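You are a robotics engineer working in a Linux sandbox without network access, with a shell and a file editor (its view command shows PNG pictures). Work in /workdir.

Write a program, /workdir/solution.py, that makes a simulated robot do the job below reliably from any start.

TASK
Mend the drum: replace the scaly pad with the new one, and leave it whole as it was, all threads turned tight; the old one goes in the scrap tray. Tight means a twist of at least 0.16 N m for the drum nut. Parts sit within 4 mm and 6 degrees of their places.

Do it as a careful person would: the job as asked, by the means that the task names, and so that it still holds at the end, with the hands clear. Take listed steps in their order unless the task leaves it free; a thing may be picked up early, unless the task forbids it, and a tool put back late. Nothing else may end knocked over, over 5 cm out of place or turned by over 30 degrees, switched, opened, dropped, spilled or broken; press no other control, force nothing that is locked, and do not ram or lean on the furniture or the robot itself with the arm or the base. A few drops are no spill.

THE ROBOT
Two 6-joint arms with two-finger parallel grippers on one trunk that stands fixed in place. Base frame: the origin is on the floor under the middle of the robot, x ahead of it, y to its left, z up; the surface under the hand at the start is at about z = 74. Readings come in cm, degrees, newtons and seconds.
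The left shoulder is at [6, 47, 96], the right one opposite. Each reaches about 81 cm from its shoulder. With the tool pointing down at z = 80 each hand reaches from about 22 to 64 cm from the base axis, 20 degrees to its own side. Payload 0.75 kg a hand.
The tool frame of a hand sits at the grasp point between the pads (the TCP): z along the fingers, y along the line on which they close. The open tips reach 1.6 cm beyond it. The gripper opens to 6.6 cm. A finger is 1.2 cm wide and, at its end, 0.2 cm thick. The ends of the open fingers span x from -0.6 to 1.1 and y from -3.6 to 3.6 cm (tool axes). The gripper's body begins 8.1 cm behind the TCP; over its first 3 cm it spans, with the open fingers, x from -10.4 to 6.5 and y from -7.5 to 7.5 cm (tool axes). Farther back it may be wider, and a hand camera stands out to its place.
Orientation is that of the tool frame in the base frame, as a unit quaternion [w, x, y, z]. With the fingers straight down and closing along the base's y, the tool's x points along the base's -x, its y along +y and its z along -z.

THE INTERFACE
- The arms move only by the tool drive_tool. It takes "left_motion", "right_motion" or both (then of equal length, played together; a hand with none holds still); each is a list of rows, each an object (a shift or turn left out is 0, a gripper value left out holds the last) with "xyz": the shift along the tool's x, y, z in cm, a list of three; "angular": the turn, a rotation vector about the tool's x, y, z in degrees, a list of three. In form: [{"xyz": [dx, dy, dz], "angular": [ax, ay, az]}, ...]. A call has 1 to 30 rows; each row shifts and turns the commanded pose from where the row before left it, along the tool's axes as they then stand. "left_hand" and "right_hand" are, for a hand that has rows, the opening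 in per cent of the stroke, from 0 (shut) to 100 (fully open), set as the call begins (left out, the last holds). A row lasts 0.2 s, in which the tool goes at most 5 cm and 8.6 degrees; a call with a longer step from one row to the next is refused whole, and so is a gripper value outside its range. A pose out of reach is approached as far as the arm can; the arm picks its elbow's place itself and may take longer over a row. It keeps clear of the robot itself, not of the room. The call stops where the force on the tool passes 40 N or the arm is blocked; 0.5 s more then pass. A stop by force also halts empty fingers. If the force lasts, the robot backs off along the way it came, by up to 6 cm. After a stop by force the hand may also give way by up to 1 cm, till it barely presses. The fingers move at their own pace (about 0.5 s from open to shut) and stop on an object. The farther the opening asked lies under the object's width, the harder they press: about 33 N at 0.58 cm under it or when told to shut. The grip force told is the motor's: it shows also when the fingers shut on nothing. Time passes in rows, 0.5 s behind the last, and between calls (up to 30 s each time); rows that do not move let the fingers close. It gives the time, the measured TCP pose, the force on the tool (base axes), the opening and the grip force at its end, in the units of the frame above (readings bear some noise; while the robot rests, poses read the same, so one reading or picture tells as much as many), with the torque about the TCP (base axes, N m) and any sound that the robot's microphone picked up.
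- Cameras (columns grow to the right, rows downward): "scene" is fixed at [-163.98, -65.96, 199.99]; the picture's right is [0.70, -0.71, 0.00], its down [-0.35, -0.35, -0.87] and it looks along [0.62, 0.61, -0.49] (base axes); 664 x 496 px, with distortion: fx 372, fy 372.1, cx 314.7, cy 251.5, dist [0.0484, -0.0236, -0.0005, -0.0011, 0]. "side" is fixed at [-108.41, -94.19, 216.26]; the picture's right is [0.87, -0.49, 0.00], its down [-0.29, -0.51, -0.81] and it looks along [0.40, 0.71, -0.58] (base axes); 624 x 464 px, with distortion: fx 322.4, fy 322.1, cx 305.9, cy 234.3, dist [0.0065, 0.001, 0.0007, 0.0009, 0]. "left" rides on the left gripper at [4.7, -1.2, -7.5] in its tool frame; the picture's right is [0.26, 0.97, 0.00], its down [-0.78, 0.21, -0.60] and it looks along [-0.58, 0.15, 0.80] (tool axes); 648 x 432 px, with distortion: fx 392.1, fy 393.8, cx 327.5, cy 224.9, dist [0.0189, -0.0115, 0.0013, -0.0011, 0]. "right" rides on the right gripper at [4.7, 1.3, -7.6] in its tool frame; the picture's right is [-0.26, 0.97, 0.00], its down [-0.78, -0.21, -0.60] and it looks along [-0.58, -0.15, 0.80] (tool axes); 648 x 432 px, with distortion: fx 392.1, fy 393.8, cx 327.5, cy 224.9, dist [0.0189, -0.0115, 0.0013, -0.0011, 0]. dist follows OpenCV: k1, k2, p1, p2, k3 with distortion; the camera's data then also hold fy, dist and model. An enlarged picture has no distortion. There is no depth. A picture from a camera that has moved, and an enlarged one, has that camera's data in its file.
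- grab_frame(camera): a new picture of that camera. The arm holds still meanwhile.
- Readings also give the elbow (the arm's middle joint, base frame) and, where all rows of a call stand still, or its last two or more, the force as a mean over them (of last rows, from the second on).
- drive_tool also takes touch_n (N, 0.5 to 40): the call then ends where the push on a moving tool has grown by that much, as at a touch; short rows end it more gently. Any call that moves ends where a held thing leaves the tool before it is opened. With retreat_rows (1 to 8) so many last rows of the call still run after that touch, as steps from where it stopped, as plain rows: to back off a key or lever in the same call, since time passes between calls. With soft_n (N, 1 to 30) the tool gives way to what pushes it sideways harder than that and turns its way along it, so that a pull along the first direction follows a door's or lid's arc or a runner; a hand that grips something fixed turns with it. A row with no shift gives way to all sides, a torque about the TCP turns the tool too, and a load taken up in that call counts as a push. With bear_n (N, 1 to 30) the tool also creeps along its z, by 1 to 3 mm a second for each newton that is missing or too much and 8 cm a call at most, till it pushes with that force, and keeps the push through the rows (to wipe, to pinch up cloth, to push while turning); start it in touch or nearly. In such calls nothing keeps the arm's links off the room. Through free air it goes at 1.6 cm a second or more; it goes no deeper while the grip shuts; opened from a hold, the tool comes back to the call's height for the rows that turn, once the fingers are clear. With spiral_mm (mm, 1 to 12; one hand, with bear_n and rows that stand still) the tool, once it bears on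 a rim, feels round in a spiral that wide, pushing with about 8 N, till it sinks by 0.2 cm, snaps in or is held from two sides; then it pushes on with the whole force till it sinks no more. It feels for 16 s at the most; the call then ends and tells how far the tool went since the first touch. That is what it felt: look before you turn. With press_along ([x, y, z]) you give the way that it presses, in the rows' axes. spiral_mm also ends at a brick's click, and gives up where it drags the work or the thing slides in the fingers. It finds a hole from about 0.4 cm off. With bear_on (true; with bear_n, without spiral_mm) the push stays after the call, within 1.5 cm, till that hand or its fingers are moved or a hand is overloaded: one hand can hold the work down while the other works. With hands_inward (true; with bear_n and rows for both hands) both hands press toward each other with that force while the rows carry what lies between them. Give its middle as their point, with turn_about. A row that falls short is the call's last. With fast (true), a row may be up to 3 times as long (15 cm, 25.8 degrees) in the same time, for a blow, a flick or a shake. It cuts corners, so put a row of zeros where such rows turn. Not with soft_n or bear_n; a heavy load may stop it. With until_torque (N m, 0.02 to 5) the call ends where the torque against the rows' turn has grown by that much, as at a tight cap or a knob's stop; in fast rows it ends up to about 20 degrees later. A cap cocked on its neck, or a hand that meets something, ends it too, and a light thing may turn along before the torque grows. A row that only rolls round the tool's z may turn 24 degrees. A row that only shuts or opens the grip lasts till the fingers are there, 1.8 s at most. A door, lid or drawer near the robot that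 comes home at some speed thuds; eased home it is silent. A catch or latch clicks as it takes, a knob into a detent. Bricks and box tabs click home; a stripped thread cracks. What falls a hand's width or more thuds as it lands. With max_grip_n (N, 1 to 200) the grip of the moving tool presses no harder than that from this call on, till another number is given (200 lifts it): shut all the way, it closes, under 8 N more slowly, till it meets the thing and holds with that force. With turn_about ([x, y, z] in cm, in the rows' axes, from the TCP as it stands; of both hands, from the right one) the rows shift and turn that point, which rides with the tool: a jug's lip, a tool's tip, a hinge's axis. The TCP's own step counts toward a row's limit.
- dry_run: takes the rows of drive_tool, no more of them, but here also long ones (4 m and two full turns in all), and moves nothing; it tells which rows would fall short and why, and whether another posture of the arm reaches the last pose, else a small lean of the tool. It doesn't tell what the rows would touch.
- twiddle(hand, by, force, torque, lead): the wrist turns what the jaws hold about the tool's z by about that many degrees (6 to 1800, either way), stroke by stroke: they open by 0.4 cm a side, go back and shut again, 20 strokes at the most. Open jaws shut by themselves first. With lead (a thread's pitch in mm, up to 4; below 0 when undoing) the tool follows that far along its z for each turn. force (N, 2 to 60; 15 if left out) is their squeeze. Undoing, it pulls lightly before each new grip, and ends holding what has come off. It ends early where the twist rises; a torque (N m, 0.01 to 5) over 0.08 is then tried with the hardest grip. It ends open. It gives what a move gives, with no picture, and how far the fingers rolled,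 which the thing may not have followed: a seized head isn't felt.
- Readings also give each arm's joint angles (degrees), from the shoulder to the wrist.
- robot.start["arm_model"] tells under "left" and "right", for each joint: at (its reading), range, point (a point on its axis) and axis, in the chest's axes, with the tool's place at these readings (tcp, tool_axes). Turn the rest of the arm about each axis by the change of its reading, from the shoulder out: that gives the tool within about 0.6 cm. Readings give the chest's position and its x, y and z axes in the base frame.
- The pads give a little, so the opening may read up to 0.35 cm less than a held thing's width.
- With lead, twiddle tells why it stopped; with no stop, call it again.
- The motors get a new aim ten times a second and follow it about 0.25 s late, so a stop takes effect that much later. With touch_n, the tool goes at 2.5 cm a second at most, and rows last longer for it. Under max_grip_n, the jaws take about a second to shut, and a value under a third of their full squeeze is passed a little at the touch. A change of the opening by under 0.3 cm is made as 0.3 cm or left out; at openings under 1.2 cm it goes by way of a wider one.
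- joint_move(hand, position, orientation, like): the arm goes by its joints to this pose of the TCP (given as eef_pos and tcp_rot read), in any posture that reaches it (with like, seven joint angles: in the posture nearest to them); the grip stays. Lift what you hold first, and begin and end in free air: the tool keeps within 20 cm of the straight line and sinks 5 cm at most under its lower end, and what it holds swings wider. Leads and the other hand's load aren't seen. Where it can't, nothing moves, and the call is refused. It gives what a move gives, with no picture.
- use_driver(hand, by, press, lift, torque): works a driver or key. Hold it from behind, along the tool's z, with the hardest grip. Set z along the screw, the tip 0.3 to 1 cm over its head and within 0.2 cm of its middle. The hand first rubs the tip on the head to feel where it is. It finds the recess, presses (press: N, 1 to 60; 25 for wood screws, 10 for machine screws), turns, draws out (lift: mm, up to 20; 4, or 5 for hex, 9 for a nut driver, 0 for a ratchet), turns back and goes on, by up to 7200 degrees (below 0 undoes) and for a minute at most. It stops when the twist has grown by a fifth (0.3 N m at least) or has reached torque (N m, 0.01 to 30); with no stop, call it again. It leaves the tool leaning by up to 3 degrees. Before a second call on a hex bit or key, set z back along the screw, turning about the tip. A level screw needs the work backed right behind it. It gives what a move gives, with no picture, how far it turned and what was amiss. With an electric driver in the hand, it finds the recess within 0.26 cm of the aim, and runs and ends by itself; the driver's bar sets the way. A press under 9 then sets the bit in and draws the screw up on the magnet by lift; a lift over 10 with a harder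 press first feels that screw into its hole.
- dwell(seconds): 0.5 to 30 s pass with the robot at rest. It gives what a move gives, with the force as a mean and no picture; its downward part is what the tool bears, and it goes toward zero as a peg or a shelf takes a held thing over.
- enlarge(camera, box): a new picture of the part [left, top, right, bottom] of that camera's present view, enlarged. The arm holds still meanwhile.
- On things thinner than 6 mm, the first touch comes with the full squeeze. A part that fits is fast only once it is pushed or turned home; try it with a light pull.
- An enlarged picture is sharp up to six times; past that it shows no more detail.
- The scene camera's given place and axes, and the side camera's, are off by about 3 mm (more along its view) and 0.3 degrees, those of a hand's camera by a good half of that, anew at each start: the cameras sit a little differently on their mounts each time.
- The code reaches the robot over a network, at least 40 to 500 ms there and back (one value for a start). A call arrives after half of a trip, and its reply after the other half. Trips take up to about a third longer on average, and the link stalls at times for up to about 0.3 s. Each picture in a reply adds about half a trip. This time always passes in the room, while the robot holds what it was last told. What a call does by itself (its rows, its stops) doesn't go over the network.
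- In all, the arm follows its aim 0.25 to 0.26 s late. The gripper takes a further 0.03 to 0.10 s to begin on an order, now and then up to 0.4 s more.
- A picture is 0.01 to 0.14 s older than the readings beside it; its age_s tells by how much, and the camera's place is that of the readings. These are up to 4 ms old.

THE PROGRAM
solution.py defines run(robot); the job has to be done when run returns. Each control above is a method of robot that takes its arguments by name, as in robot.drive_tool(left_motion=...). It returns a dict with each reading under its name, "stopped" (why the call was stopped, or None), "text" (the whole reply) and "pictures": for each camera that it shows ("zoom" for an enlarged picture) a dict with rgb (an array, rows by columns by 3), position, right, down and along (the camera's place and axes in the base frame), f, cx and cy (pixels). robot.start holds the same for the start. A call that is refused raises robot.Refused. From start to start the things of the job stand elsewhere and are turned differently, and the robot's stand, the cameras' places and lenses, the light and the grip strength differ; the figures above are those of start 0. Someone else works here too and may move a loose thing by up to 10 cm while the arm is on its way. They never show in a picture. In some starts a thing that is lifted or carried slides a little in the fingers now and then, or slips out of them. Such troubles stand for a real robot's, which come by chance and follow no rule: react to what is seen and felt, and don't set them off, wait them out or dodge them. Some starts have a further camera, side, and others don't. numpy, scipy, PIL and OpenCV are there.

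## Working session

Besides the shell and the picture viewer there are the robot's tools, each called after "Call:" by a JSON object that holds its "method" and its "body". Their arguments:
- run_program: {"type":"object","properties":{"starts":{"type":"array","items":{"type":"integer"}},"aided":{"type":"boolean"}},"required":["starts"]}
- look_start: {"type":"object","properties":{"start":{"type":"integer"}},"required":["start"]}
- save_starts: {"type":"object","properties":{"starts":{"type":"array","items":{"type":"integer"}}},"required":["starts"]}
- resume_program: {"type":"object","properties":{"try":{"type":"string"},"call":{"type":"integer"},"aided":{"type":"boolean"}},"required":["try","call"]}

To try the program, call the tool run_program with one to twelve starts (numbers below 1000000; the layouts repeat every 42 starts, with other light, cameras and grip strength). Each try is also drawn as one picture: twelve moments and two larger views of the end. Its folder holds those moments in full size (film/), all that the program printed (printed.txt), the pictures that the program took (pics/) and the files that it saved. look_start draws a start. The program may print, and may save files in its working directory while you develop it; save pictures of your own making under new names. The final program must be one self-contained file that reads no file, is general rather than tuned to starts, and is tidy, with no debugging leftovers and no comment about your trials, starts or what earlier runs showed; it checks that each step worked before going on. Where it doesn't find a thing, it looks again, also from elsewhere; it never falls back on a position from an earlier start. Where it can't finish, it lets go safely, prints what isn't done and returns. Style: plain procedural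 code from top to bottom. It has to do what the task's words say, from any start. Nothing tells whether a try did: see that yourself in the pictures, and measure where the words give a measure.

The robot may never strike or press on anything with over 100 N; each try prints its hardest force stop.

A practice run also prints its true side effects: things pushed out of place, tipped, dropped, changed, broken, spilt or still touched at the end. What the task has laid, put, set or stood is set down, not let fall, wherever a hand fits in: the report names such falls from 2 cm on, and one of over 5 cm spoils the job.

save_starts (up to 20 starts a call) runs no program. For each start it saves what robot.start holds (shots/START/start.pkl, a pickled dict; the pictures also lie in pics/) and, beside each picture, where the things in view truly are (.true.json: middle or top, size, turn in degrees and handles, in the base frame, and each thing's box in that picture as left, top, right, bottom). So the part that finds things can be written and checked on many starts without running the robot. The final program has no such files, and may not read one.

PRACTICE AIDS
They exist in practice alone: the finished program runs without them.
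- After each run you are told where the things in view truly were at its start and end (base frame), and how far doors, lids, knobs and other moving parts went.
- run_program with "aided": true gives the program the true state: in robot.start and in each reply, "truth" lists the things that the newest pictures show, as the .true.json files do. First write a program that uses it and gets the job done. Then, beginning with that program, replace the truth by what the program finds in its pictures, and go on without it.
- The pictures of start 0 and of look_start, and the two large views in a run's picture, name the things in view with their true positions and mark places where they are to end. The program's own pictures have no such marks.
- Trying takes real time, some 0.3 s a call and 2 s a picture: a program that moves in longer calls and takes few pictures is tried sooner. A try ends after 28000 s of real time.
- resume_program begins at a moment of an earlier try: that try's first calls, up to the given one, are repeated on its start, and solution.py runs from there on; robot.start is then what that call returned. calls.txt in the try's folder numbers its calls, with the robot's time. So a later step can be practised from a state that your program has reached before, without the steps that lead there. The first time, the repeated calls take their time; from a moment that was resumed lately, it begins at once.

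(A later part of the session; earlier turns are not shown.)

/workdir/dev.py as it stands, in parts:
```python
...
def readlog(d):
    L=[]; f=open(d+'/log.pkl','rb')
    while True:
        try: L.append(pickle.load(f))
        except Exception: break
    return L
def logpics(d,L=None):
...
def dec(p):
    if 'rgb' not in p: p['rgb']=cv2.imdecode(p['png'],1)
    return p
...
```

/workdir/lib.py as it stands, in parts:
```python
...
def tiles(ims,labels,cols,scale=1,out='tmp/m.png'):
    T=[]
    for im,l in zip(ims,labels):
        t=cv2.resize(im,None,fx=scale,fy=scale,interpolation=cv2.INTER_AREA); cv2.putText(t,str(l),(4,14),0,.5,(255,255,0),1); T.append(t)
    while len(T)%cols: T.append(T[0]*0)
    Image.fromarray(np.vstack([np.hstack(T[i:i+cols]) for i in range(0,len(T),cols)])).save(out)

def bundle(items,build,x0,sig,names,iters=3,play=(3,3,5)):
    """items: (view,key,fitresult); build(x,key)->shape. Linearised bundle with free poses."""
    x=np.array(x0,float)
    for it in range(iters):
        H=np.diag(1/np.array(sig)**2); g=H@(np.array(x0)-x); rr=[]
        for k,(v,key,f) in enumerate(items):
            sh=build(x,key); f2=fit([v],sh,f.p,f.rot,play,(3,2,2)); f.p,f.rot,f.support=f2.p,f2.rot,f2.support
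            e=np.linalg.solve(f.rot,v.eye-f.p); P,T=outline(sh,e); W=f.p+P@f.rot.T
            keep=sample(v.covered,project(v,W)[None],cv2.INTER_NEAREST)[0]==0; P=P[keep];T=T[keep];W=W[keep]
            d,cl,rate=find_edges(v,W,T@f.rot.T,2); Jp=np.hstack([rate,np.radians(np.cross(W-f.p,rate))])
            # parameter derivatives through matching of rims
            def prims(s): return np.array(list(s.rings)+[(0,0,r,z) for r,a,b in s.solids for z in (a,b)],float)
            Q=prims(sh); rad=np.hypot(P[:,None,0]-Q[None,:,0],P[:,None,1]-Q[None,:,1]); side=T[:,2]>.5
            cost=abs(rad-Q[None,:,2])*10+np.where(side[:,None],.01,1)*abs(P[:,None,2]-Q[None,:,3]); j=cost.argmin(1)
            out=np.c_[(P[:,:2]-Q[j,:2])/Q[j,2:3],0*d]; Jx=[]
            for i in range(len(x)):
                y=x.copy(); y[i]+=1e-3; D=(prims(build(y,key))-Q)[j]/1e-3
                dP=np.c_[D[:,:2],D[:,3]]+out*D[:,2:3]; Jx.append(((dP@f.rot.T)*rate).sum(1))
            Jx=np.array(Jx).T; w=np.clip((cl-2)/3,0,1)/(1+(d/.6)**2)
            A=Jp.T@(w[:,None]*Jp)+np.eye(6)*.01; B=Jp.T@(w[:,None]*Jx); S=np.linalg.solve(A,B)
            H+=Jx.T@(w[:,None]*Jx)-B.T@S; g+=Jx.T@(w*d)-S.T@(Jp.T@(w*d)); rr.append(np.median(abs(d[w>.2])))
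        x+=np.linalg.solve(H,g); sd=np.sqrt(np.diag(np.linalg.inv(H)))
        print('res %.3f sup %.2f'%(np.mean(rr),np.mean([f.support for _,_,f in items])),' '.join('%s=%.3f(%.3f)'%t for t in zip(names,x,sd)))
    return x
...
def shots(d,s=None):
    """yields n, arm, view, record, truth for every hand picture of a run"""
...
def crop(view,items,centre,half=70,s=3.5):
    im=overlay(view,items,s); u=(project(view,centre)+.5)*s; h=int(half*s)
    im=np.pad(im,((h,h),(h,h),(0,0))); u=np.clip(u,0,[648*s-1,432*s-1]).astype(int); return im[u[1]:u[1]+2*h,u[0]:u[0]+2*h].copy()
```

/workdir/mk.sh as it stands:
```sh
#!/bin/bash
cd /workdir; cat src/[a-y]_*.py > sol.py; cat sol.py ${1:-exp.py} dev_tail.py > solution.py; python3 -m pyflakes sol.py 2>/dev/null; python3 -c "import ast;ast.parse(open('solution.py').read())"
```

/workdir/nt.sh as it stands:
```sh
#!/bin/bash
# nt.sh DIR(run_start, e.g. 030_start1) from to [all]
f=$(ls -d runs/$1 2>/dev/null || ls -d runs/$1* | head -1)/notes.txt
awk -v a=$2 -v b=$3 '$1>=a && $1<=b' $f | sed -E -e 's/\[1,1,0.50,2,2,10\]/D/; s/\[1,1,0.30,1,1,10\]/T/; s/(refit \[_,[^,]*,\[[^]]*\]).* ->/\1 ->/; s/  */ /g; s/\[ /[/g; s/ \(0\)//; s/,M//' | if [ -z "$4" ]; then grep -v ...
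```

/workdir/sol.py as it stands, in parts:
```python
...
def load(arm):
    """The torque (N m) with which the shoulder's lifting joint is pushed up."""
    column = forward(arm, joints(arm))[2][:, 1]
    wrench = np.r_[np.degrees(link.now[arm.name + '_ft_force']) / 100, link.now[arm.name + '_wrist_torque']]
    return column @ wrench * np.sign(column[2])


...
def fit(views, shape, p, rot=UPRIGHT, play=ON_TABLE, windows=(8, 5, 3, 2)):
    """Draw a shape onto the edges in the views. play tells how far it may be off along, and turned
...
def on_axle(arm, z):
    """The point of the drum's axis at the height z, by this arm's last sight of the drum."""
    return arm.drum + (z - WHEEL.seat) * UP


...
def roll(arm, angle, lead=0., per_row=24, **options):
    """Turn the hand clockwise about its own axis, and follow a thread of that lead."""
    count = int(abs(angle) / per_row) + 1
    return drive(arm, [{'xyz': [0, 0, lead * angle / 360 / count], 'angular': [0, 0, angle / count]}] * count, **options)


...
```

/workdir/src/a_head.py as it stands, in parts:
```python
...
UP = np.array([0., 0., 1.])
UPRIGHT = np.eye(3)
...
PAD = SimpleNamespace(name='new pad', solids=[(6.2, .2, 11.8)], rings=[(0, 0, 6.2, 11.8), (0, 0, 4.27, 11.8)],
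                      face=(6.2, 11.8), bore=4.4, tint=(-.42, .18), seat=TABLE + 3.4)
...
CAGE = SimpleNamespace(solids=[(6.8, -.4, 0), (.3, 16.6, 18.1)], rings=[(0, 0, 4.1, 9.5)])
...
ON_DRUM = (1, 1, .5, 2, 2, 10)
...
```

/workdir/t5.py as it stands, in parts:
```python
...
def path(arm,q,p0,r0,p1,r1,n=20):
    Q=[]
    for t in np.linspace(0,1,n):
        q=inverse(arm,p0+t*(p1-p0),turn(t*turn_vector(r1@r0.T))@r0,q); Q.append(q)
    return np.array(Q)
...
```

```bash
cd /workdir; python3 - <<'E'
from dev import *
for n,name,k,r in readlog('runs/030_start4'):
    if 236<=n<=241: print(n,{a:(b if 'motion' not in a else [np.round(x.get('xyz',0),2).tolist() for x in b]) for a,b in k.items()},r['right_ft_force'],r['right_wrist_torque'],r['right_joint angles'],r['stopped'],r['clock'])
E
grep -i -n "slip\|slid\|moved" runs/030_start4/calls.txt | head -3; sed -n 238,241p runs/030_start4/calls.txt | cut -c1-200; for s in 0 1 2 5 6; do grep -A3 "pinch_pad ->" runs/030_start$s/notes.txt | head -0; grep -B1 "pinch_pad ->" runs/030_start$s/notes.txt | grep grip | cut -c1-70; done
```

```text
236 {'right_motion': [[0.67, 0.08, 1.03], [0.48, 0.06, 0.76], [0.48, 0.06, 0.77], [0.48, 0.05, 0.77]]} [0.3, 0.3, 1.3] [-0.03, 0.0, 0.02] [54.8, 32.8, 0.0, 79.9, -1.5, 36.2, -1.0] None 331.7
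237 {'right_motion': [0, 0, 0], 'max_grip_n': 10, 'right_hand': 0.0} [-1.2, -0.4, 3.5] [-0.06, 0.12, -0.01] [55.3, 33.1, 0.0, 79.9, -1.4, 36.3, -0.9] None 337.6
238 {'right_motion': [[-0.58, -0.29, -0.62], [-0.59, -0.29, -0.61], [-0.6, -0.29, -0.61], [-0.27, -0.18, -0.41], [-0.23, -0.18, -0.39]]} [-0.3, 3.7, -7.6] [0.14, 0.09, 0.01] [55.2, 32.9, 0.0, 79.2, -1.3, 37.9, -1.2] None 339.2
239 {'right_motion': [[-0.19, -0.19, -0.3], [-0.19, -0.19, -0.3], 0]} [-1.3, 4.3, -6.7] [0.15, 0.05, -0.06] [55.0, 32.1, 0.0, 79.2, -0.9, 38.0, -1.5] None 340.5
240 {'right_motion': [[0.13, -0.02, 0.09], [-0.09, -0.31, -0.06], 0]} [2.5, 3.8, -1.2] [-0.09, -0.04, 0.05] [53.7, 30.9, 0.0, 79.2, -1.7, 37.3, -1.7] None 342.2
241 {'right_motion': [[-0.06, 0.66, -0.1], [-0.06, 0.66, -0.1], [0.13, 0.64, -0.01]]} [0.1, -1.1, -1.6] [0.05, -0.01, 0.04] [55.2, 30.9, 0.0, 78.4, -1.9, 39.6, 0.1] None 343.4
238 339.2 s drive_tool
239 340.5 s drive_tool
240 342.2 s drive_tool
241 343.4 s drive_tool
```

```bash
cd /workdir; python3 - <<'E'
from dev import *
import glob
for d in sorted(glob.glob('runs/0[12]*')+glob.glob('runs/030*')):
    try: L=readlog(d)
    except Exception as e: continue
    cur=None; out=[]
    for n,name,k,r in L:
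        for t in r.get('truth') or []:
            if 'pad' in t['name'] and t['centre'][2]>92:
                h='left' if t['name']=='new pad' else 'right'
                if h+'_opening' in r: out.append((t['name'][:3],t['tilt'],r[h+'_opening'],r[h+'_grip_force']))
    for nm in ('sca','new'):
        o=np.array([x[1:] for x in out if x[0]==nm])
        if len(o): print(d[5:],nm,'n',len(o),'tilt',o[:,0].min(),o[:,0].max(),'open',o[:,1].min(),o[:,1].max(),'F',o[:,2].min(),o[:,2].max())
E
python3 - <<'E'
import sys; sys.path.insert(0,'/workdir')
from dev import *
for s in (0,1,2,5,6):
    L=readlog('/workdir/runs/030_start%d'%s); out=[]
    for h in ('right','left'):
        i=[j for j,(n,name,k,r) in enumerate(L) if k.get('max_grip_n',200)<50 and h+'_motion' in k][0]
        z=[round(r[h+'_ft_force'][2]) for n,name,k,r in L[i+1:i+(14 if h=='right' else 34)] if h+'_ft_force' in r]
        print(s,h,L[i][3][h+'_opening'],L[i][3][h+'_grip_force'],'%.1fs'%(L[i][3]['clock']-L[i-1][3]['clock']),z)
E
```

```text
013_start1 sca n 4 tilt 3.0 3.0 open 0.92 1.52 F 16.7 19.0
014_start1 sca n 3 tilt 3.0 6.0 open 0.92 0.96 F 18.1 18.5
014_start1 new n 6 tilt 0.0 3.0 open 1.04 1.36 F 9.1 13.5
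016_start1 new n 11 tilt 0.0 3.0 open 1.68 1.76 F 0.2 4.1
028_start0 sca n 3 tilt 1.0 1.0 open 1.33 1.86 F 5.8 32.2
029_start0 sca n 4 tilt 1.0 4.0 open 1.18 1.86 F 7.3 9.2
029_start0 new n 13 tilt 4.0 11.0 open 1.63 1.75 F 0.4 4.8
029_start3 sca n 5 tilt 2.0 6.0 open 1.19 1.93 F 8.5 9.0
029_start3 new n 10 tilt 1.0 5.0 open 1.73 1.81 F 0.6 3.9
030_start0 sca n 6 tilt 0.0 3.0 open 0.99 1.82 F 7.4 13.5
030_start0 new n 11 tilt 0.0 8.0 open 1.67 1.79 F 1.1 5.4
030_start1 sca n 4 tilt 1.0 3.0 open 1.24 1.92 F 7.6 9.1
030_start1 new n 7 tilt 0.0 2.0 open 1.64 1.72 F 0.8 2.0
030_start2 sca n 4 tilt 0.0 2.0 open 1.2 1.89 F 6.7 13.2
030_start2 new n 12 tilt 0.0 7.0 open 1.68 1.77 F 0.8 3.5
030_start5 sca n 4 tilt 1.0 3.0 open 1.13 1.87 F 8.7 9.2
030_start6 sca n 4 tilt 0.0 1.0 open 1.17 1.86 F 8.4 9.3
030_start6 new n 13 tilt 1.0 7.0 open 1.62 1.74 F 1.1 4.0
0 right 1.86 9.0 3.4s [-4, -4, -3, -4, -4, -4, -4, -3, -1, -1, -4, 1, 0]
0 left 1.86 1.0 2.9s [-3, -2, -4, 1, 0, 0, 0, 0, 3, 2, 2, 5, 2, 0, 2, 0, 2, 3, 2, 3, 2, 2, 2, 6, 3, 0, 1, -3, -2]
1 right 1.92 9.2 2.8s [-4, -4, -2, -5, -5, -5, -5, -4, -4, -2, -4, 1, 1]
1 left 1.8 2.6 2.6s [-2, -2, -3, 0, 0, 1, 1, 0, 1, 0, 2, 0, 2, 2, 2, 1, 2, 2, 4, 5, 3, 1, 1, -2, 0, -1, -2, -3, -3]
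2 right 1.95 8.0 3.0s [-4, -4, -2, -5, -5, -4, -4, -4, -3, -4, 1, 1, 1]
2 left 1.89 2.7 2.9s [-4, -2, -4, 1, 1, 1, -2, 0, 0, -1, 0, 3, 7, 1, -1, 2, 2, 1, 3, 1, 2, 3, 2, 2, 4, 2, 1, 0, -3, -2]
5 right 1.87 9.6 3.3s [-4, -3, -4, -3, -4, -5, -5, -4, -2, -4, 1, 0, 1]
5 left 0.0 25.9 3.5s [-2, -2, -3, 1, 1, 2, 0, -2, -1, 0, -1, 2, 2, 2, 2, 2, -1, 1, 1, 1, 0, 1, 1, 1, 1, 0, 0, 2, -3, -3]
6 right 1.89 9.5 3.2s [-4, -4, -4, -3, -3, -5, -3, -3, -3, 1, 1, 1, 0]
6 left 1.77 1.6 2.8s [-4, -2, -3, 1, 2, 2, 1, -1, -2, 0, -1, 2, 6, 5, 3, 2, 1, -1, 2, 2, 3, 2, 2, 1, 2, 4, 4, 5, 4, 3]
```

```bash
cd /workdir; python3 - <<'E'
from dev import *
for s in (4,6):
  L=readlog('runs/030_start%d'%s)
  i=[j for j,(n,name,k,r) in enumerate(L) if k.get('max_grip_n',200)<50][0]
  for n,name,k,r in L[i-2:i+2]:
    t=[t for t in r.get('truth') or [] if 'scaly' in t['name']]
    print(s,n,r['clock'],r['right_eef_pos'],r['right_opening'],r['right_grip_force'],r['right_ft_force'],t and (t[0]['centre'],t[0]['tilt'],t[0]['yaw']))
  print(L[i][3]['text'][-300:])
E
./nt.sh 030_start4 230 237 all | grep "travel\|settle" | cut -c1-150; ./nt.sh 030_start4 10 26 | grep fit_off | tail -1; cat > exp_r.py <<'E'
TRACE_ENTER=[]
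def experiment(robot):
    for c in ('right','scene'):
        robot.grab_frame(camera=c)
E
./mk.sh exp_r.py
```

```text
4 235 330.3 [40.41, 1.29, 93.01] 4.0 0.2 [0.0, 1.8, 1.2] ([36.5, 4.0, 83.4], 0, -88.0)
4 236 331.7 [40.39, 1.29, 89.32] 4.0 0.0 [0.3, 0.3, 1.3] ([36.5, 4.0, 83.4], 0, -88.0)
4 237 337.6 [39.94, 1.5, 88.96] 2.42 7.8 [-1.2, -0.4, 3.5] ([36.4, 4.2, 83.4], 0, -88.0)
4 238 339.2 [39.92, 1.38, 89.35] 2.43 8.2 [-0.3, 3.7, -7.6] ([36.4, 4.1, 83.8], 0, -88.0)
2.42
right_grip_force: 7.8
right_joint angles: [55.3, 33.1, 0.0, 79.9, -1.4, 36.3, -0.9]
right_elbow: [18.2, -29.4, 117.9]
right joints allow a turn about the tool's z of: [170.0, -170.0]
chest position: [0.0, 0.01, 96.02]
chest axes: [[1.0, 0.0, 0.0001], [0.0, 1.0, 0.0001], [-0.0001, -0.0001, 1.0]]
6 248 357.1 [41.2, -5.86, 89.36] 3.99 0.0 [3.5, 3.7, -1.5] ([36.5, -1.1, 83.4], 0, -88.0)
6 249 358.3 [41.13, -5.84, 89.37] 3.99 0.0 [3.1, 3.4, -0.8] ([36.5, -1.1, 83.4], 0, -88.0)
6 250 361.5 [40.88, -5.74, 89.44] 1.89 9.5 [1.0, 2.2, -0.8] ([36.4, -1.0, 83.4], 0, -88.0)
6 251 362.7 [40.95, -5.74, 90.3] 1.89 10.1 [-0.5, 1.4, -3.9] ([36.5, -1.1, 84.3], 0, -87.0)
t_opening: 1.89
right_grip_force: 9.5
right_joint angles: [48.8, 24.6, 0.0, 93.0, 5.0, 34.1, -0.3]
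right_elbow: [17.78, -33.51, 120.81]
right joints allow a turn about the tool's z of: [170.0, -170.0]
chest position: [0.01, 0.01, 95.99]
chest axes: [[1.0, 0.0, 0.0], [0.0, 1.0, 0.0], [0.0, 0.0, 1.0]]
 231 325.6 travel [right,[27.28 -6.64 112.49],3.00] -> True (1) miss [-0.18 0.1 -0.02] [-0.6 -0.2 0.1]
 233 327.8 travel [right,[40.66 0.59 102. ],3.00] -> True (1) miss [0.06 -0.33 -0.55] [-0.7 0.6 -0.3]
 234 328.9 travel [right,[40.66 0.59 93.41],3.00] -> True (1) miss [0.08 0.21 0.2 ] [0.4 -0. 0.1]
 235 330.3 settle [right,[40.66 0.59 92.91],0.30,0.60,2] -> True (1) miss [0.04 0.08 0.13] [0.2 -0.2 0.2]
 236 331.7 travel [right,[40.66 0.59 89.41],1.00] -> True (1) miss [0.05 0.06 -0.06] [0.3 -0.3 -0. ]
 236 331.7 settle [right,[40.66 0.59 89.41],0.10,0.15,6] -> True miss [0.05 0.06 -0.06] [0.3 -0.3 -0. ]
 25 31.4 fit_offsets [[left,right]] -> M [-0.17 -0.18 -0.12 0.97 -0.36 0.4 ] [36.58 3.9 88.63] [-0.87 -0.31 0.21 1.32 0.86 1.12] [36.6 3.88 88.62] maxres 0.6
```

Call:
{"method": "resume_program", "body": {"try": "030_start4", "call": 237, "aided": true}}

```text
start 4: the program ran to its end; ended at 338 s after 2 calls; force stops 0; side effects: dr cage is still touched; dr pad old is still touched; picture: runs/031_start4/film.png
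truly, at the start (base frame, cm): new pad middle [39.0, 31.8, 81.2], turned 137.0 degrees; end wheel middle [36.5, 4.0, 90.0], turned -90.0 degrees; thrust collar middle [36.5, 4.0, 91.9], turned -90.0 degrees; drum nut middle [36.5, 4.0, 93.1], turned -90.0 degrees; axle bush middle [36.5, 4.0, 95.0], turned -90.0 degrees; scaly pad middle [36.5, 4.0, 83.4], turned -90.0 degrees; scrap top [36.0, -22.5, 75.6], turned -90.0 degrees; drum cage middle [36.5, 4.0, 85.5], turned -90.0 degrees; drum kit board middle [32.0, 4.0, 75.5], turned -90.0 degrees; scrap tray middle [36.0, -22.5, 76.9], turned -90.0 degrees
truly, at the end (base frame, cm): new pad middle [39.0, 31.8, 81.2], turned 137.0 degrees; end wheel middle [49.5, 54.1, 75.4], turned -23.0 degrees; thrust collar middle [37.1, 50.4, 74.5], turned -26.0 degrees; drum nut middle [36.5, 59.2, 74.7], turned -137.0 degrees; axle bush middle [31.0, 63.0, 74.9], turned -4.0 degrees; scaly pad middle [36.4, 4.2, 83.4], turned -88.0 degrees; scrap top [36.0, -22.5, 75.6], turned -90.0 degrees; drum cage middle [36.5, 4.0, 85.5], turned -88.0 degrees; drum kit board middle [32.0, 4.0, 75.5], turned -90.0 degrees; scrap tray middle [36.0, -22.5, 76.9], turned -90.0 degrees; drum leaflet middle [69.5, -21.0, 87.3], turned -105.0 degrees
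calls 2 clock 337.6 cpu 0
```

```bash
cd /workdir; python3 - <<'E'
from dev import *
import glob
P=logpics('runs/031_start4'); a=dec(P[1])['rgb']
fs=sorted(glob.glob('runs/031_start4/film/*')); print(fs[-3:])
b=np.array(Image.open('runs/031_start4/film.png').convert('RGB')); print(b.shape)
b=b[int(b.shape[0]*.58):]; b=cv2.resize(b,None,fx=432/b.shape[0],fy=432/b.shape[0],interpolation=cv2.INTER_AREA)
Image.fromarray(np.hstack([a,b])).save('tmp/m.png')
E
```

```text
['runs/031_start4/film/09_249s.png', 'runs/031_start4/film/10_311s.png', 'runs/031_start4/film/11_338s.png']
(1000, 1280, 3)
```

View /workdir/tmp/m.png

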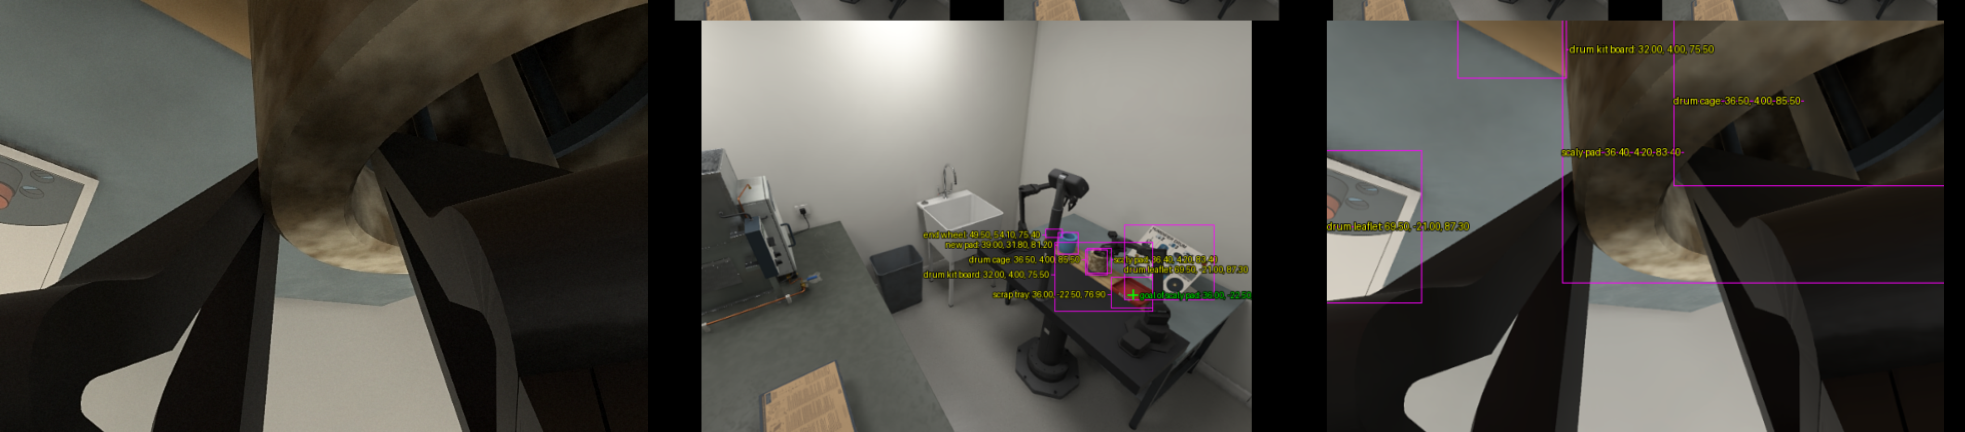

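```bash
cd /workdir; cat > t.py <<'E'
from lib import *
import glob,pickle
V=[]
for d in sorted(glob.glob('runs/029*')+glob.glob('runs/030*')):
    for n,arm,v,r,t in shots(d):
        if 'see_cage' in r['where'] and 'fit_pad' in r['where']: V.append((d[5:],n,v,on_axle(arm,PAD.seat)))
pickle.dump(V,open('tmp/cage.pkl','wb')); print(len(V))
ims=[];L=[]
for d,n,v,p in V[:6]:
    f=fit([v],CAGE,p,UPRIGHT,ON_DRUM)
    ims.append(crop(v,[(CAGE,f)],p+8*UP,140,2)); L.append('%s %d %.2f'%(d,n,f.support))
tiles(ims,L,3)
E
python3 t.py
```

```text
14
```

View /workdir/tmp/m.png

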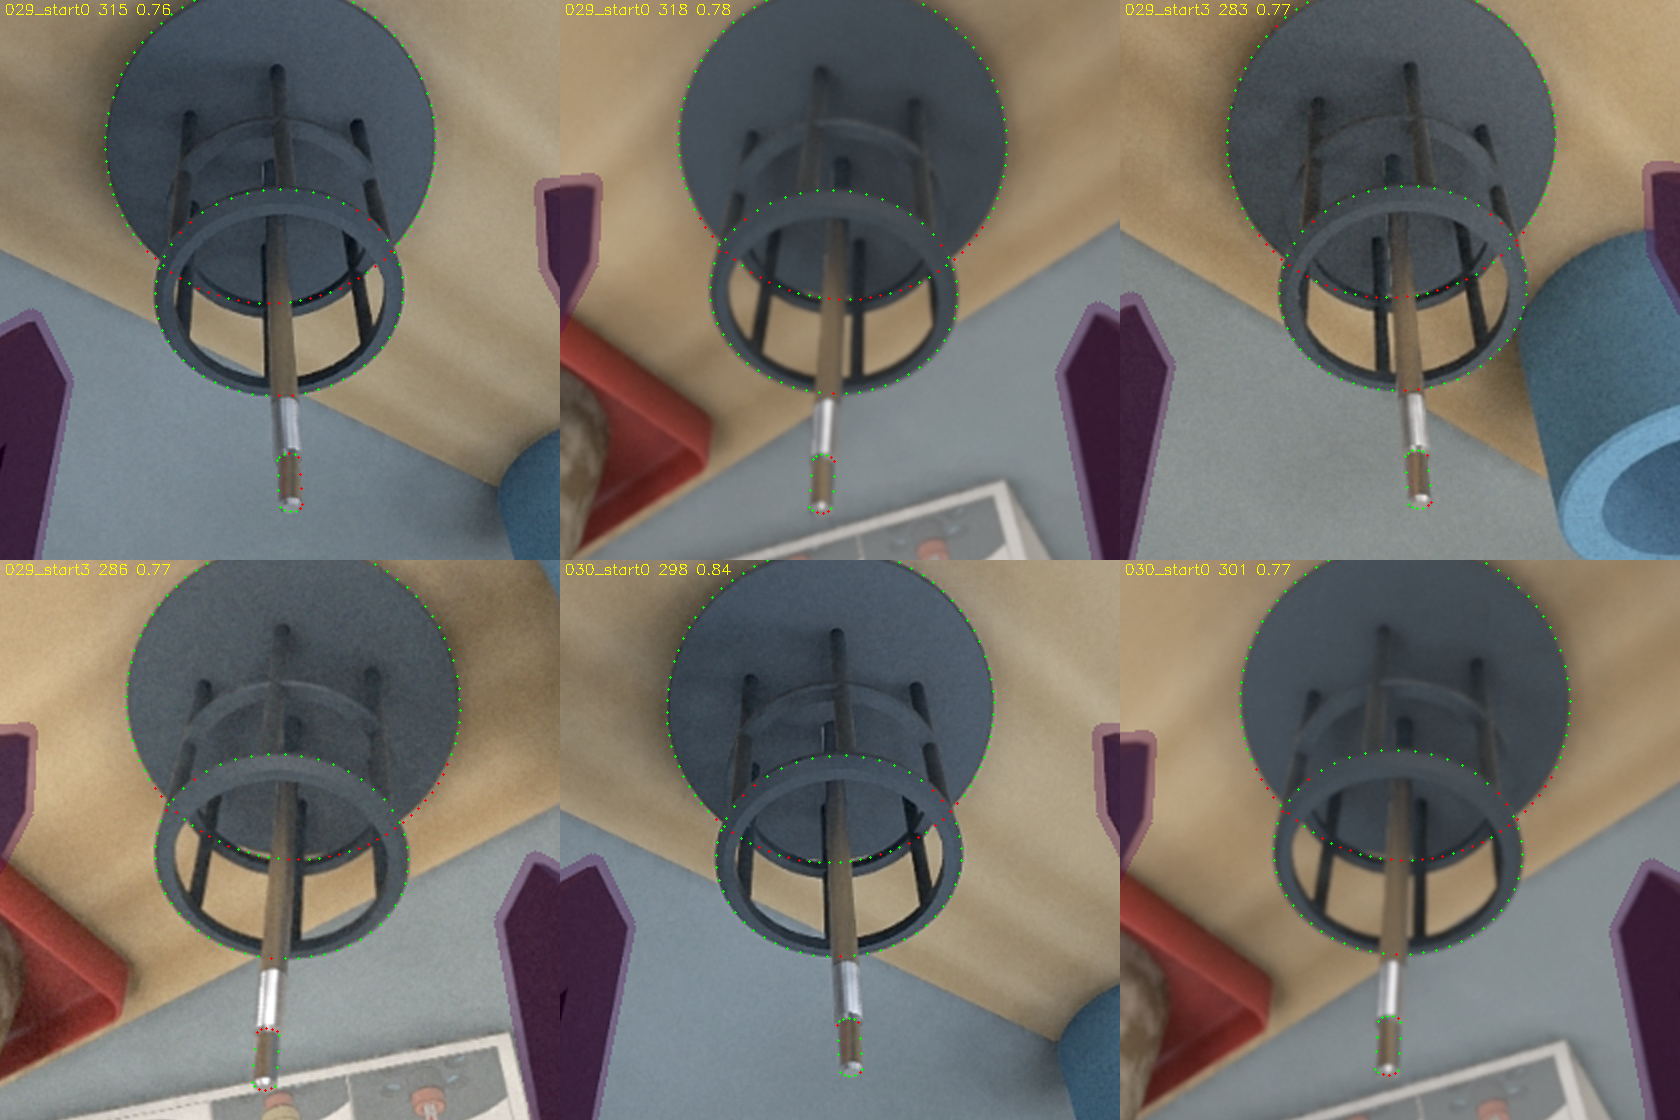

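```bash
cd /workdir; cat > t.py <<'E'
from lib import *
import pickle
V=pickle.load(open('tmp/cage.pkl','rb'))
def build(x,key=None):
    R,h,t,r,top,th,ft,ra,rp=x
    return SimpleNamespace(solids=[(6.8,-ft,0),(R,h-t,h),(ra,h+.5,th),(rp,th,top)],rings=[(0,0,r,h)])
x0=[4.15,9.6,.4,3.6,18.2,16.5,.4,.4,.3]
items=[(v,0,fit([v],build(x0),p,UPRIGHT,ON_DRUM)) for d,n,v,p in V]
x=bundle(items,build,x0,[.1,.3,.2,.2,.1,.3,.1,.03,.03],'R h t r top th ft ra rp'.split(),5,(1,1,.5,2,2,10))
ims=[];L=[]
for (d,n,v,p),(v,_,f) in zip(V,items):
    print(d,n,f.p-p,np.degrees(f.rot[:2,2]),round(f.support,2))
    ims.append(crop(v,[(build(x),f)],p+11*UP,90,3)); L.append('%s %d %.2f'%(d,n,f.support))
tiles(ims[:3],L,3)
E
python3 t.py
```

```text
res 0.332 sup 0.75 R=4.145(0.011) h=9.466(0.042) t=0.519(0.023) r=3.598(0.011) top=17.997(0.050) th=16.284(0.050) ft=0.469(0.050) ra=0.398(0.004) rp=0.287(0.007)
res 0.267 sup 0.82 R=4.136(0.010) h=9.428(0.038) t=0.565(0.020) r=3.595(0.010) top=17.904(0.043) th=16.219(0.043) ft=0.478(0.048) ra=0.394(0.004) rp=0.282(0.007)
res 0.248 sup 0.81 R=4.130(0.011) h=9.414(0.036) t=0.583(0.020) r=3.593(0.009) top=17.846(0.041) th=16.197(0.042) ft=0.478(0.047) ra=0.392(0.004) rp=0.278(0.007)
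res 0.258 sup 0.83 R=4.126(0.011) h=9.413(0.036) t=0.585(0.020) r=3.592(0.009) top=17.825(0.040) th=16.195(0.041) ft=0.479(0.046) ra=0.390(0.004) rp=0.276(0.007)
res 0.257 sup 0.83 R=4.122(0.011) h=9.419(0.036) t=0.588(0.020) r=3.591(0.009) top=17.819(0.039) th=16.200(0.041) ft=0.476(0.046) ra=0.390(0.004) rp=0.274(0.007)
029_start0 315 [ 0.01 -0.11 -0.1 ] [1.55 1.12] 0.84
029_start0 318 [-0.16 -0.12 -0.11] [ 1.31 -1.25] 0.82
029_start3 283 [-0.18 -0.12 -0.14] [1.34 1.47] 0.83
029_start3 286 [ 0.06  0.08 -0.  ] [ 1.37 -1.16] 0.85
030_start0 298 [ 0.06 -0.08 -0.04] [1.59 1.15] 0.84
030_start0 301 [-0.05 -0.02 -0.14] [ 1.27 -1.33] 0.83
030_start1 314 [ 0.05 -0.1  -0.1 ] [1.22 1.19] 0.83
030_start1 317 [ 0.11 -0.07 -0.07] [ 1.26 -1.47] 0.86
030_start2 274 [ 0.16  0.08 -0.17] [1.05 0.87] 0.78
030_start2 277 [-0.09  0.07 -0.1 ] [ 1.25 -1.35] 0.85
030_start5 300 [ 0.02 -0.11 -0.09] [1.35 1.4 ] 0.82
030_start5 303 [-0.06  0.03 -0.11] [ 1.35 -1.36] 0.84
030_start6 282 [-0.04 -0.06 -0.08] [1.45 1.48] 0.78
030_start6 285 [-0.04 -0.06 -0.04] [ 1.37 -1.21] 0.86
```

View /workdir/tmp/m.png

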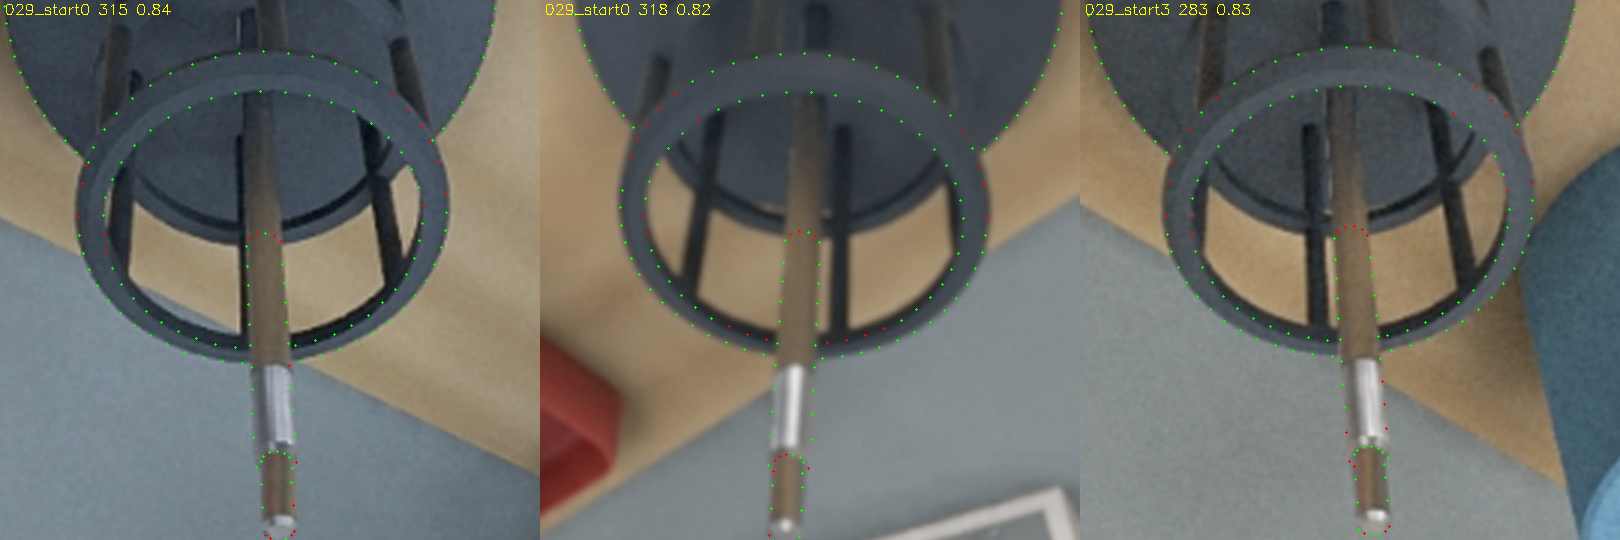

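```bash
cd /workdir; python3 - <<'E'
s=open('lib.py').read()
s=s.replace("A=Jp.T@(w[:,None]*Jp)+np.eye(6)*.01;","A=Jp.T@(w[:,None]*Jp)+np.diag(.6/np.array(play)**2);")
s=s.replace("f2=fit([v],sh,f.p,f.rot,play,(3,2,2))","f2=fit([v],sh,f.p,getattr(f,'rot0',f.rot),play,(4,3,2,2))")
open('lib.py','w').write(s)
s=open('t.py').read()
s=s.replace("x=bundle(","for _,_,f in items: f.rot0=UPRIGHT\nx=bundle(").replace("5,(1,1,.5,2,2,10))","7,(1,1,.5,.02,.02,10))").replace("x0=[4.15,9.6,.4,3.6,18.2,16.5,.4,.4,.3]","x0=[4.15,9.7,.6,3.6,18.2,16.5,.4,.4,.3]")
open('t.py','w').write(s)
E
python3 t.py | tail -16
```

```text
res 0.167 sup 0.77 R=4.134(0.006) h=9.615(0.017) t=0.180(0.022) r=3.678(0.006) top=18.272(0.019) th=16.524(0.020) ft=0.234(0.044) ra=0.392(0.004) rp=0.281(0.007)
res 0.165 sup 0.77 R=4.134(0.006) h=9.616(0.017) t=0.157(0.022) r=3.683(0.006) top=18.272(0.019) th=16.525(0.020) ft=0.235(0.044) ra=0.393(0.004) rp=0.281(0.007)
029_start0 315 [-0.02 -0.13 -0.12] [-0. -0.] 0.8
029_start0 318 [-0.16 -0.11 -0.16] [ 0. -0.] 0.8
029_start3 283 [-0.2  -0.13 -0.17] [-0.    0.01] 0.74
029_start3 286 [ 0.05  0.08 -0.07] [-0. -0.] 0.82
030_start0 298 [ 0.04 -0.09 -0.07] [-0. -0.] 0.82
030_start0 301 [-0.07 -0.02 -0.19] [-0.   -0.01] 0.78
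030_start1 314 [ 0.02 -0.12 -0.13] [-0. -0.] 0.72
030_start1 317 [ 0.1  -0.08 -0.15] [-0.   -0.01] 0.73
030_start2 274 [ 0.03 -0.06 -0.13] [-0. -0.] 0.75
030_start2 277 [-0.1   0.07 -0.15] [-0. -0.] 0.78
030_start5 300 [-0.   -0.12 -0.12] [-0.01  0.  ] 0.78
030_start5 303 [-0.08  0.05 -0.13] [-0. -0.] 0.77
030_start6 282 [-0.05 -0.08 -0.1 ] [0. 0.] 0.71
030_start6 285 [-0.04 -0.05 -0.09] [0.01 0.01] 0.84
```

View /workdir/tmp/m.png

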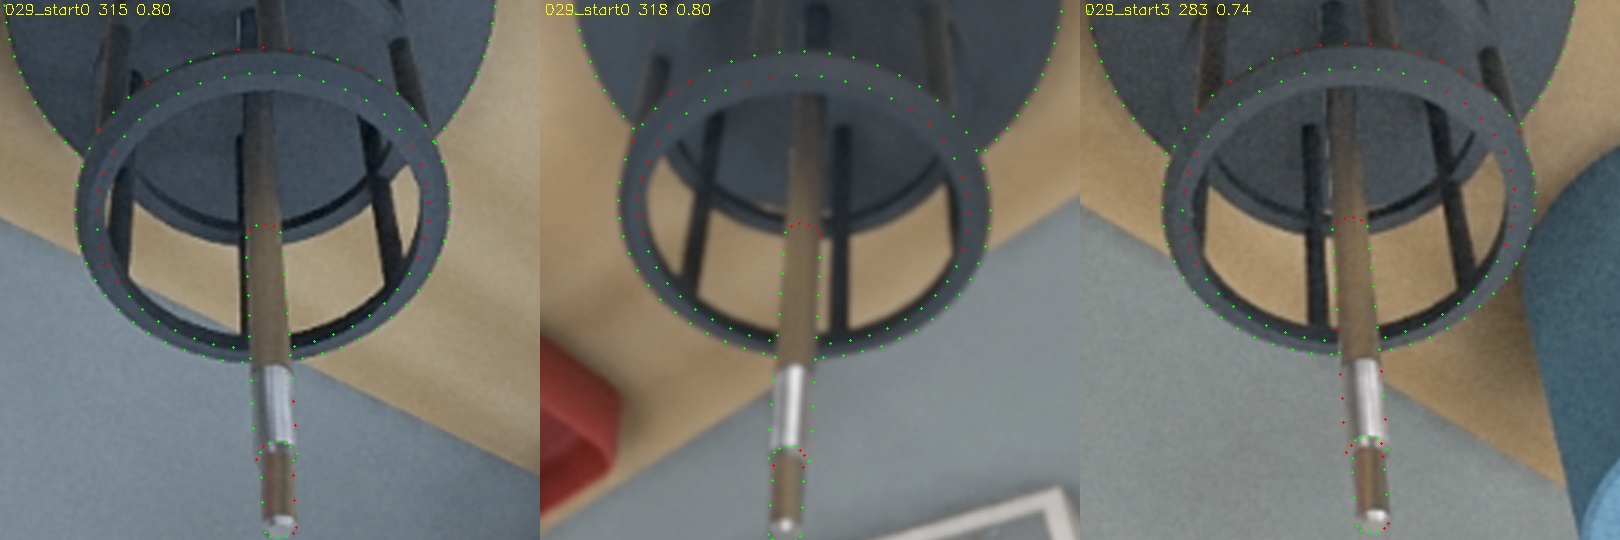

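```bash
cd /workdir; sed -i 's/x0=\[4.15,9.7,.6,3.6,18.2,16.5,.4,.4,.3\]/x0=[4.08,10.0,.7,3.55,18.25,16.5,.3,.4,.3]/' t.py; python3 t.py | tail -16
```

```text
res 0.191 sup 0.75 R=4.033(0.007) h=9.915(0.017) t=0.596(0.023) r=3.482(0.004) top=18.038(0.020) th=16.508(0.020) ft=0.205(0.044) ra=0.385(0.004) rp=0.279(0.007)
res 0.190 sup 0.75 R=4.032(0.007) h=9.914(0.017) t=0.572(0.022) r=3.482(0.004) top=18.034(0.020) th=16.517(0.020) ft=0.206(0.044) ra=0.386(0.004) rp=0.279(0.007)
029_start0 315 [-0.01 -0.13 -0.12] [0. 0.] 0.75
029_start0 318 [-0.17 -0.1  -0.16] [0. 0.] 0.8
029_start3 283 [-0.2  -0.12 -0.17] [-0.    0.01] 0.76
029_start3 286 [ 0.04  0.09 -0.07] [-0. -0.] 0.8
030_start0 298 [ 0.04 -0.09 -0.07] [0. 0.] 0.76
030_start0 301 [-0.07 -0.01 -0.18] [-0.   -0.01] 0.77
030_start1 314 [ 0.02 -0.12 -0.14] [-0.  0.] 0.75
030_start1 317 [ 0.09 -0.07 -0.14] [-0.   -0.01] 0.76
030_start2 274 [ 0.03 -0.05 -0.13] [-0.  0.] 0.7
030_start2 277 [-0.11  0.08 -0.15] [-0. -0.] 0.76
030_start5 300 [ 0.   -0.12 -0.12] [-0.  0.] 0.76
030_start5 303 [-0.08  0.05 -0.14] [ 0. -0.] 0.77
030_start6 282 [-0.05 -0.08 -0.11] [0. 0.] 0.66
030_start6 285 [-0.05 -0.04 -0.1 ] [0.01 0.01] 0.76
```

View /workdir/tmp/m.png

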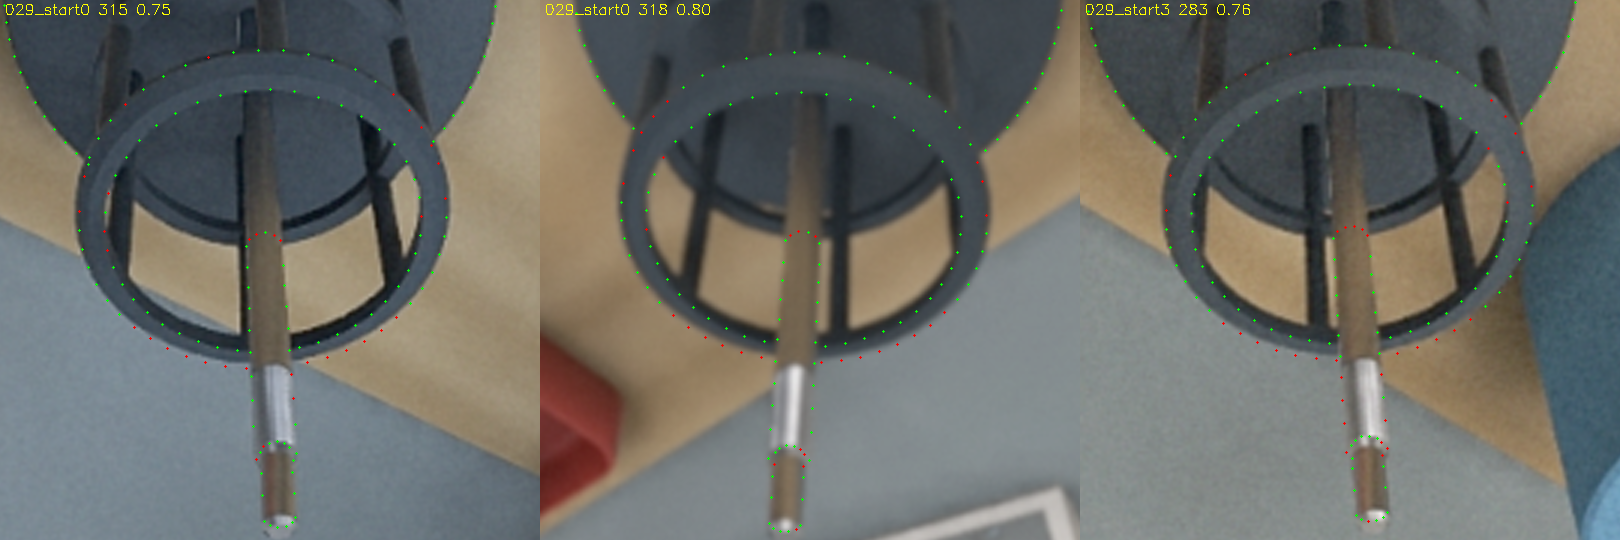

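```bash
cd /workdir; cat > ev.py <<'E'
"""events: things that jump while not held; parts that move in the hand"""
import sys,glob
from dev import *
from scipy.spatial.transform import Rotation as R
for d in sorted(sum([glob.glob('runs/'+a+'*') for a in sys.argv[1:]],[])):
    last={}; rel={}; prev=None
    for n,name,k,r in readlog(d):
        if 'left_eef_pos' not in r: continue
        H={h:(np.array(r[h+'_eef_pos']),R.from_quat(np.roll(r[h+'_tcp_rot'],-1)),r[h+'_opening'],r[h+'_grip_force']) for h in ('left','right')}
        for t in r.get('truth') or []:
            c=np.array(t['centre']); nm=t['name']
            h=min(H,key=lambda h:np.linalg.norm(H[h][0]-c)); p,rot,o,f=H[h]; dist=np.linalg.norm(p-c)
            held=f>(.3 if 'pad' in nm else 10) and .5<o<3.1 and dist<(10 if 'pad' in nm else 2.6) and nm not in('drum cage','scrap tray','drum kit board')
            if nm in last:
                n0,c0,held0,dist0,rel0=last[nm]; e=rot.inv().apply(c-p)
                if not held and not held0 and np.linalg.norm(c-c0)>1.2 and n-n0<3: print(d[5:],'JUMP',nm,n0,'->',n,c0,c,'tilt',t['tilt'],'tcp dist %.1f -> %.1f'%(dist0,np.linalg.norm(p-c0)),r['where'][-2:])
                if held0 and not held and n-n0<3 and (o<.5 or np.linalg.norm(e-rel0)>1) and 'let_go' not in r['where'] and o<last.get('o'+nm,9)+.1: print(d[5:],'DROP',nm,n,c0,c,'tilt',t['tilt'],r['where'][-3:],r['stopped'])
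                if held and held0 and 'pad' not in nm and np.linalg.norm(e-rel0)>.3 and n-n0<3: print(d[5:],'SLIDE',nm,n,np.round(e-rel0,2),'tilt',t['tilt'],r['where'][-3:])
            last[nm]=(n,c,held,dist,rot.inv().apply(c-p)); last['o'+nm]=o
E
python3 ev.py 029 030 | cut -c1-190 | head -40; python3 - <<'E'
from dev import *
for s in ('029_start0','030_start0','030_start2'):
  out=[]
  for n,name,k,r in readlog('runs/'+s):
    t=[t for t in r.get('truth') or [] if t['name']=='new pad']
    if t and 'fit_pad' in r['where'] and 'left_opening' in r and r['left_opening']<3: out.append('%d:z%.1f t%d o%.2f f%.0f'%(n,t[0]['centre'][2],t[0]['tilt'],r['left_opening'],r['left_grip_force']))
  print(s,' | '.join(out[:24]))
E
```

```text
029_start0 331:z81.2 t0 o1.86 f1 | 332:z83.9 t8 o1.79 f2 | 333:z102.8 t11 o1.75 f1 | 334:z102.6 t11 o1.75 f1 | 335:z94.1 t10 o1.75 f1 | 336:z93.9 t8 o1.63 f2 | 337:z93.9 t8 o1.63 f2 | 338:z93.7 t5 o1.63 f2 | 339:z93.6 t5 o1.63 f0 | 341:z93.6 t5 o1.63 f2 | 343:z93.6 t5 o1.63 f2 | 345:z93.1 t4 o1.67 f3 | 346:z93.0 t5 o1.67 f2 | 347:z93.0 t5 o1.67 f3 | 348:z93.0 t6 o1.75 f5 | 349:z90.0 t4 o1.86 f2 | 350:z90.4 t2 o1.86 f3 | 351:z90.6 t1 o1.90 f3 | 352:z90.2 t3 o1.90 f4 | 353:z90.5 t3 o1.86 f3 | 354:z89.4 t3 o1.90 f3 | 355:z87.8 t3 o1.90 f3 | 356:z86.6 t3 o1.90 f4 | 357:z85.7 t3 o1.90 f4
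030_start0 310:z81.2 t0 o1.86 f1 | 311:z84.4 t0 o1.79 f1 | 312:z103.9 t0 o1.75 f1 | 313:z103.2 t1 o1.67 f1 | 314:z94.8 t0 o1.67 f1 | 315:z94.5 t1 o1.67 f1 | 316:z93.8 t1 o1.67 f1 | 318:z93.8 t1 o1.67 f2 | 320:z93.8 t1 o1.67 f2 | 322:z93.2 t1 o1.67 f2 | 323:z92.9 t4 o1.71 f2 | 324:z93.0 t4 o1.71 f2 | 325:z92.6 t8 o1.79 f5 | 326:z90.6 t3 o1.82 f2 | 327:z90.7 t3 o1.82 f2 | 328:z90.7 t2 o1.86 f2 | 329:z90.1 t3 o1.86 f3 | 330:z88.7 t3 o1.86 f3 | 331:z87.3 t3 o1.86 f4 | 332:z85.8 t2 o1.90 f4 | 333:z84.6 t2 o1.90 f4 | 334:z84.2 t2 o1.90 f4 | 335:z83.9 t2 o1.90 f4 | 336:z83.6 t2 o1.90 f4
030_start2 286:z81.3 t1 o1.89 f3 | 287:z84.1 t1 o1.85 f1 | 288:z103.4 t1 o1.77 f1 | 289:z102.8 t2 o1.70 f2 | 290:z94.8 t2 o1.69 f2 | 291:z94.0 t1 o1.69 f2 | 292:z93.5 t1 o1.69 f1 | 293:z93.8 t1 o1.69 f1 | 294:z93.9 t0 o1.68 f1 | 295:z93.8 t1 o1.68 f2 | 297:z93.7 t1 o1.68 f2 | 299:z93.7 t1 o1.68 f1 | 301:z93.0 t3 o1.70 f2 | 302:z92.8 t7 o1.76 f4 | 303:z90.5 t2 o1.89 f3 | 304:z90.7 t2 o1.89 f3 | 305:z90.7 t2 o1.90 f4 | 306:z89.1 t3 o1.90 f5 | 307:z89.0 t3 o1.91 f4 | 308:z88.1 t3 o1.91 f5 | 309:z87.6 t2 o1.91 f5 | 310:z86.8 t2 o1.91 f4 | 311:z85.5 t2 o1.92 f5 | 312:z83.9 t2 o1.92 f5Traceback (most recent call last):
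  File "/workdir/ev.py", line 11, in <module>
    c=np.array(t['centre']); nm=t['name']
               ~^^^^^^^^^^
KeyError: 'centre'
```

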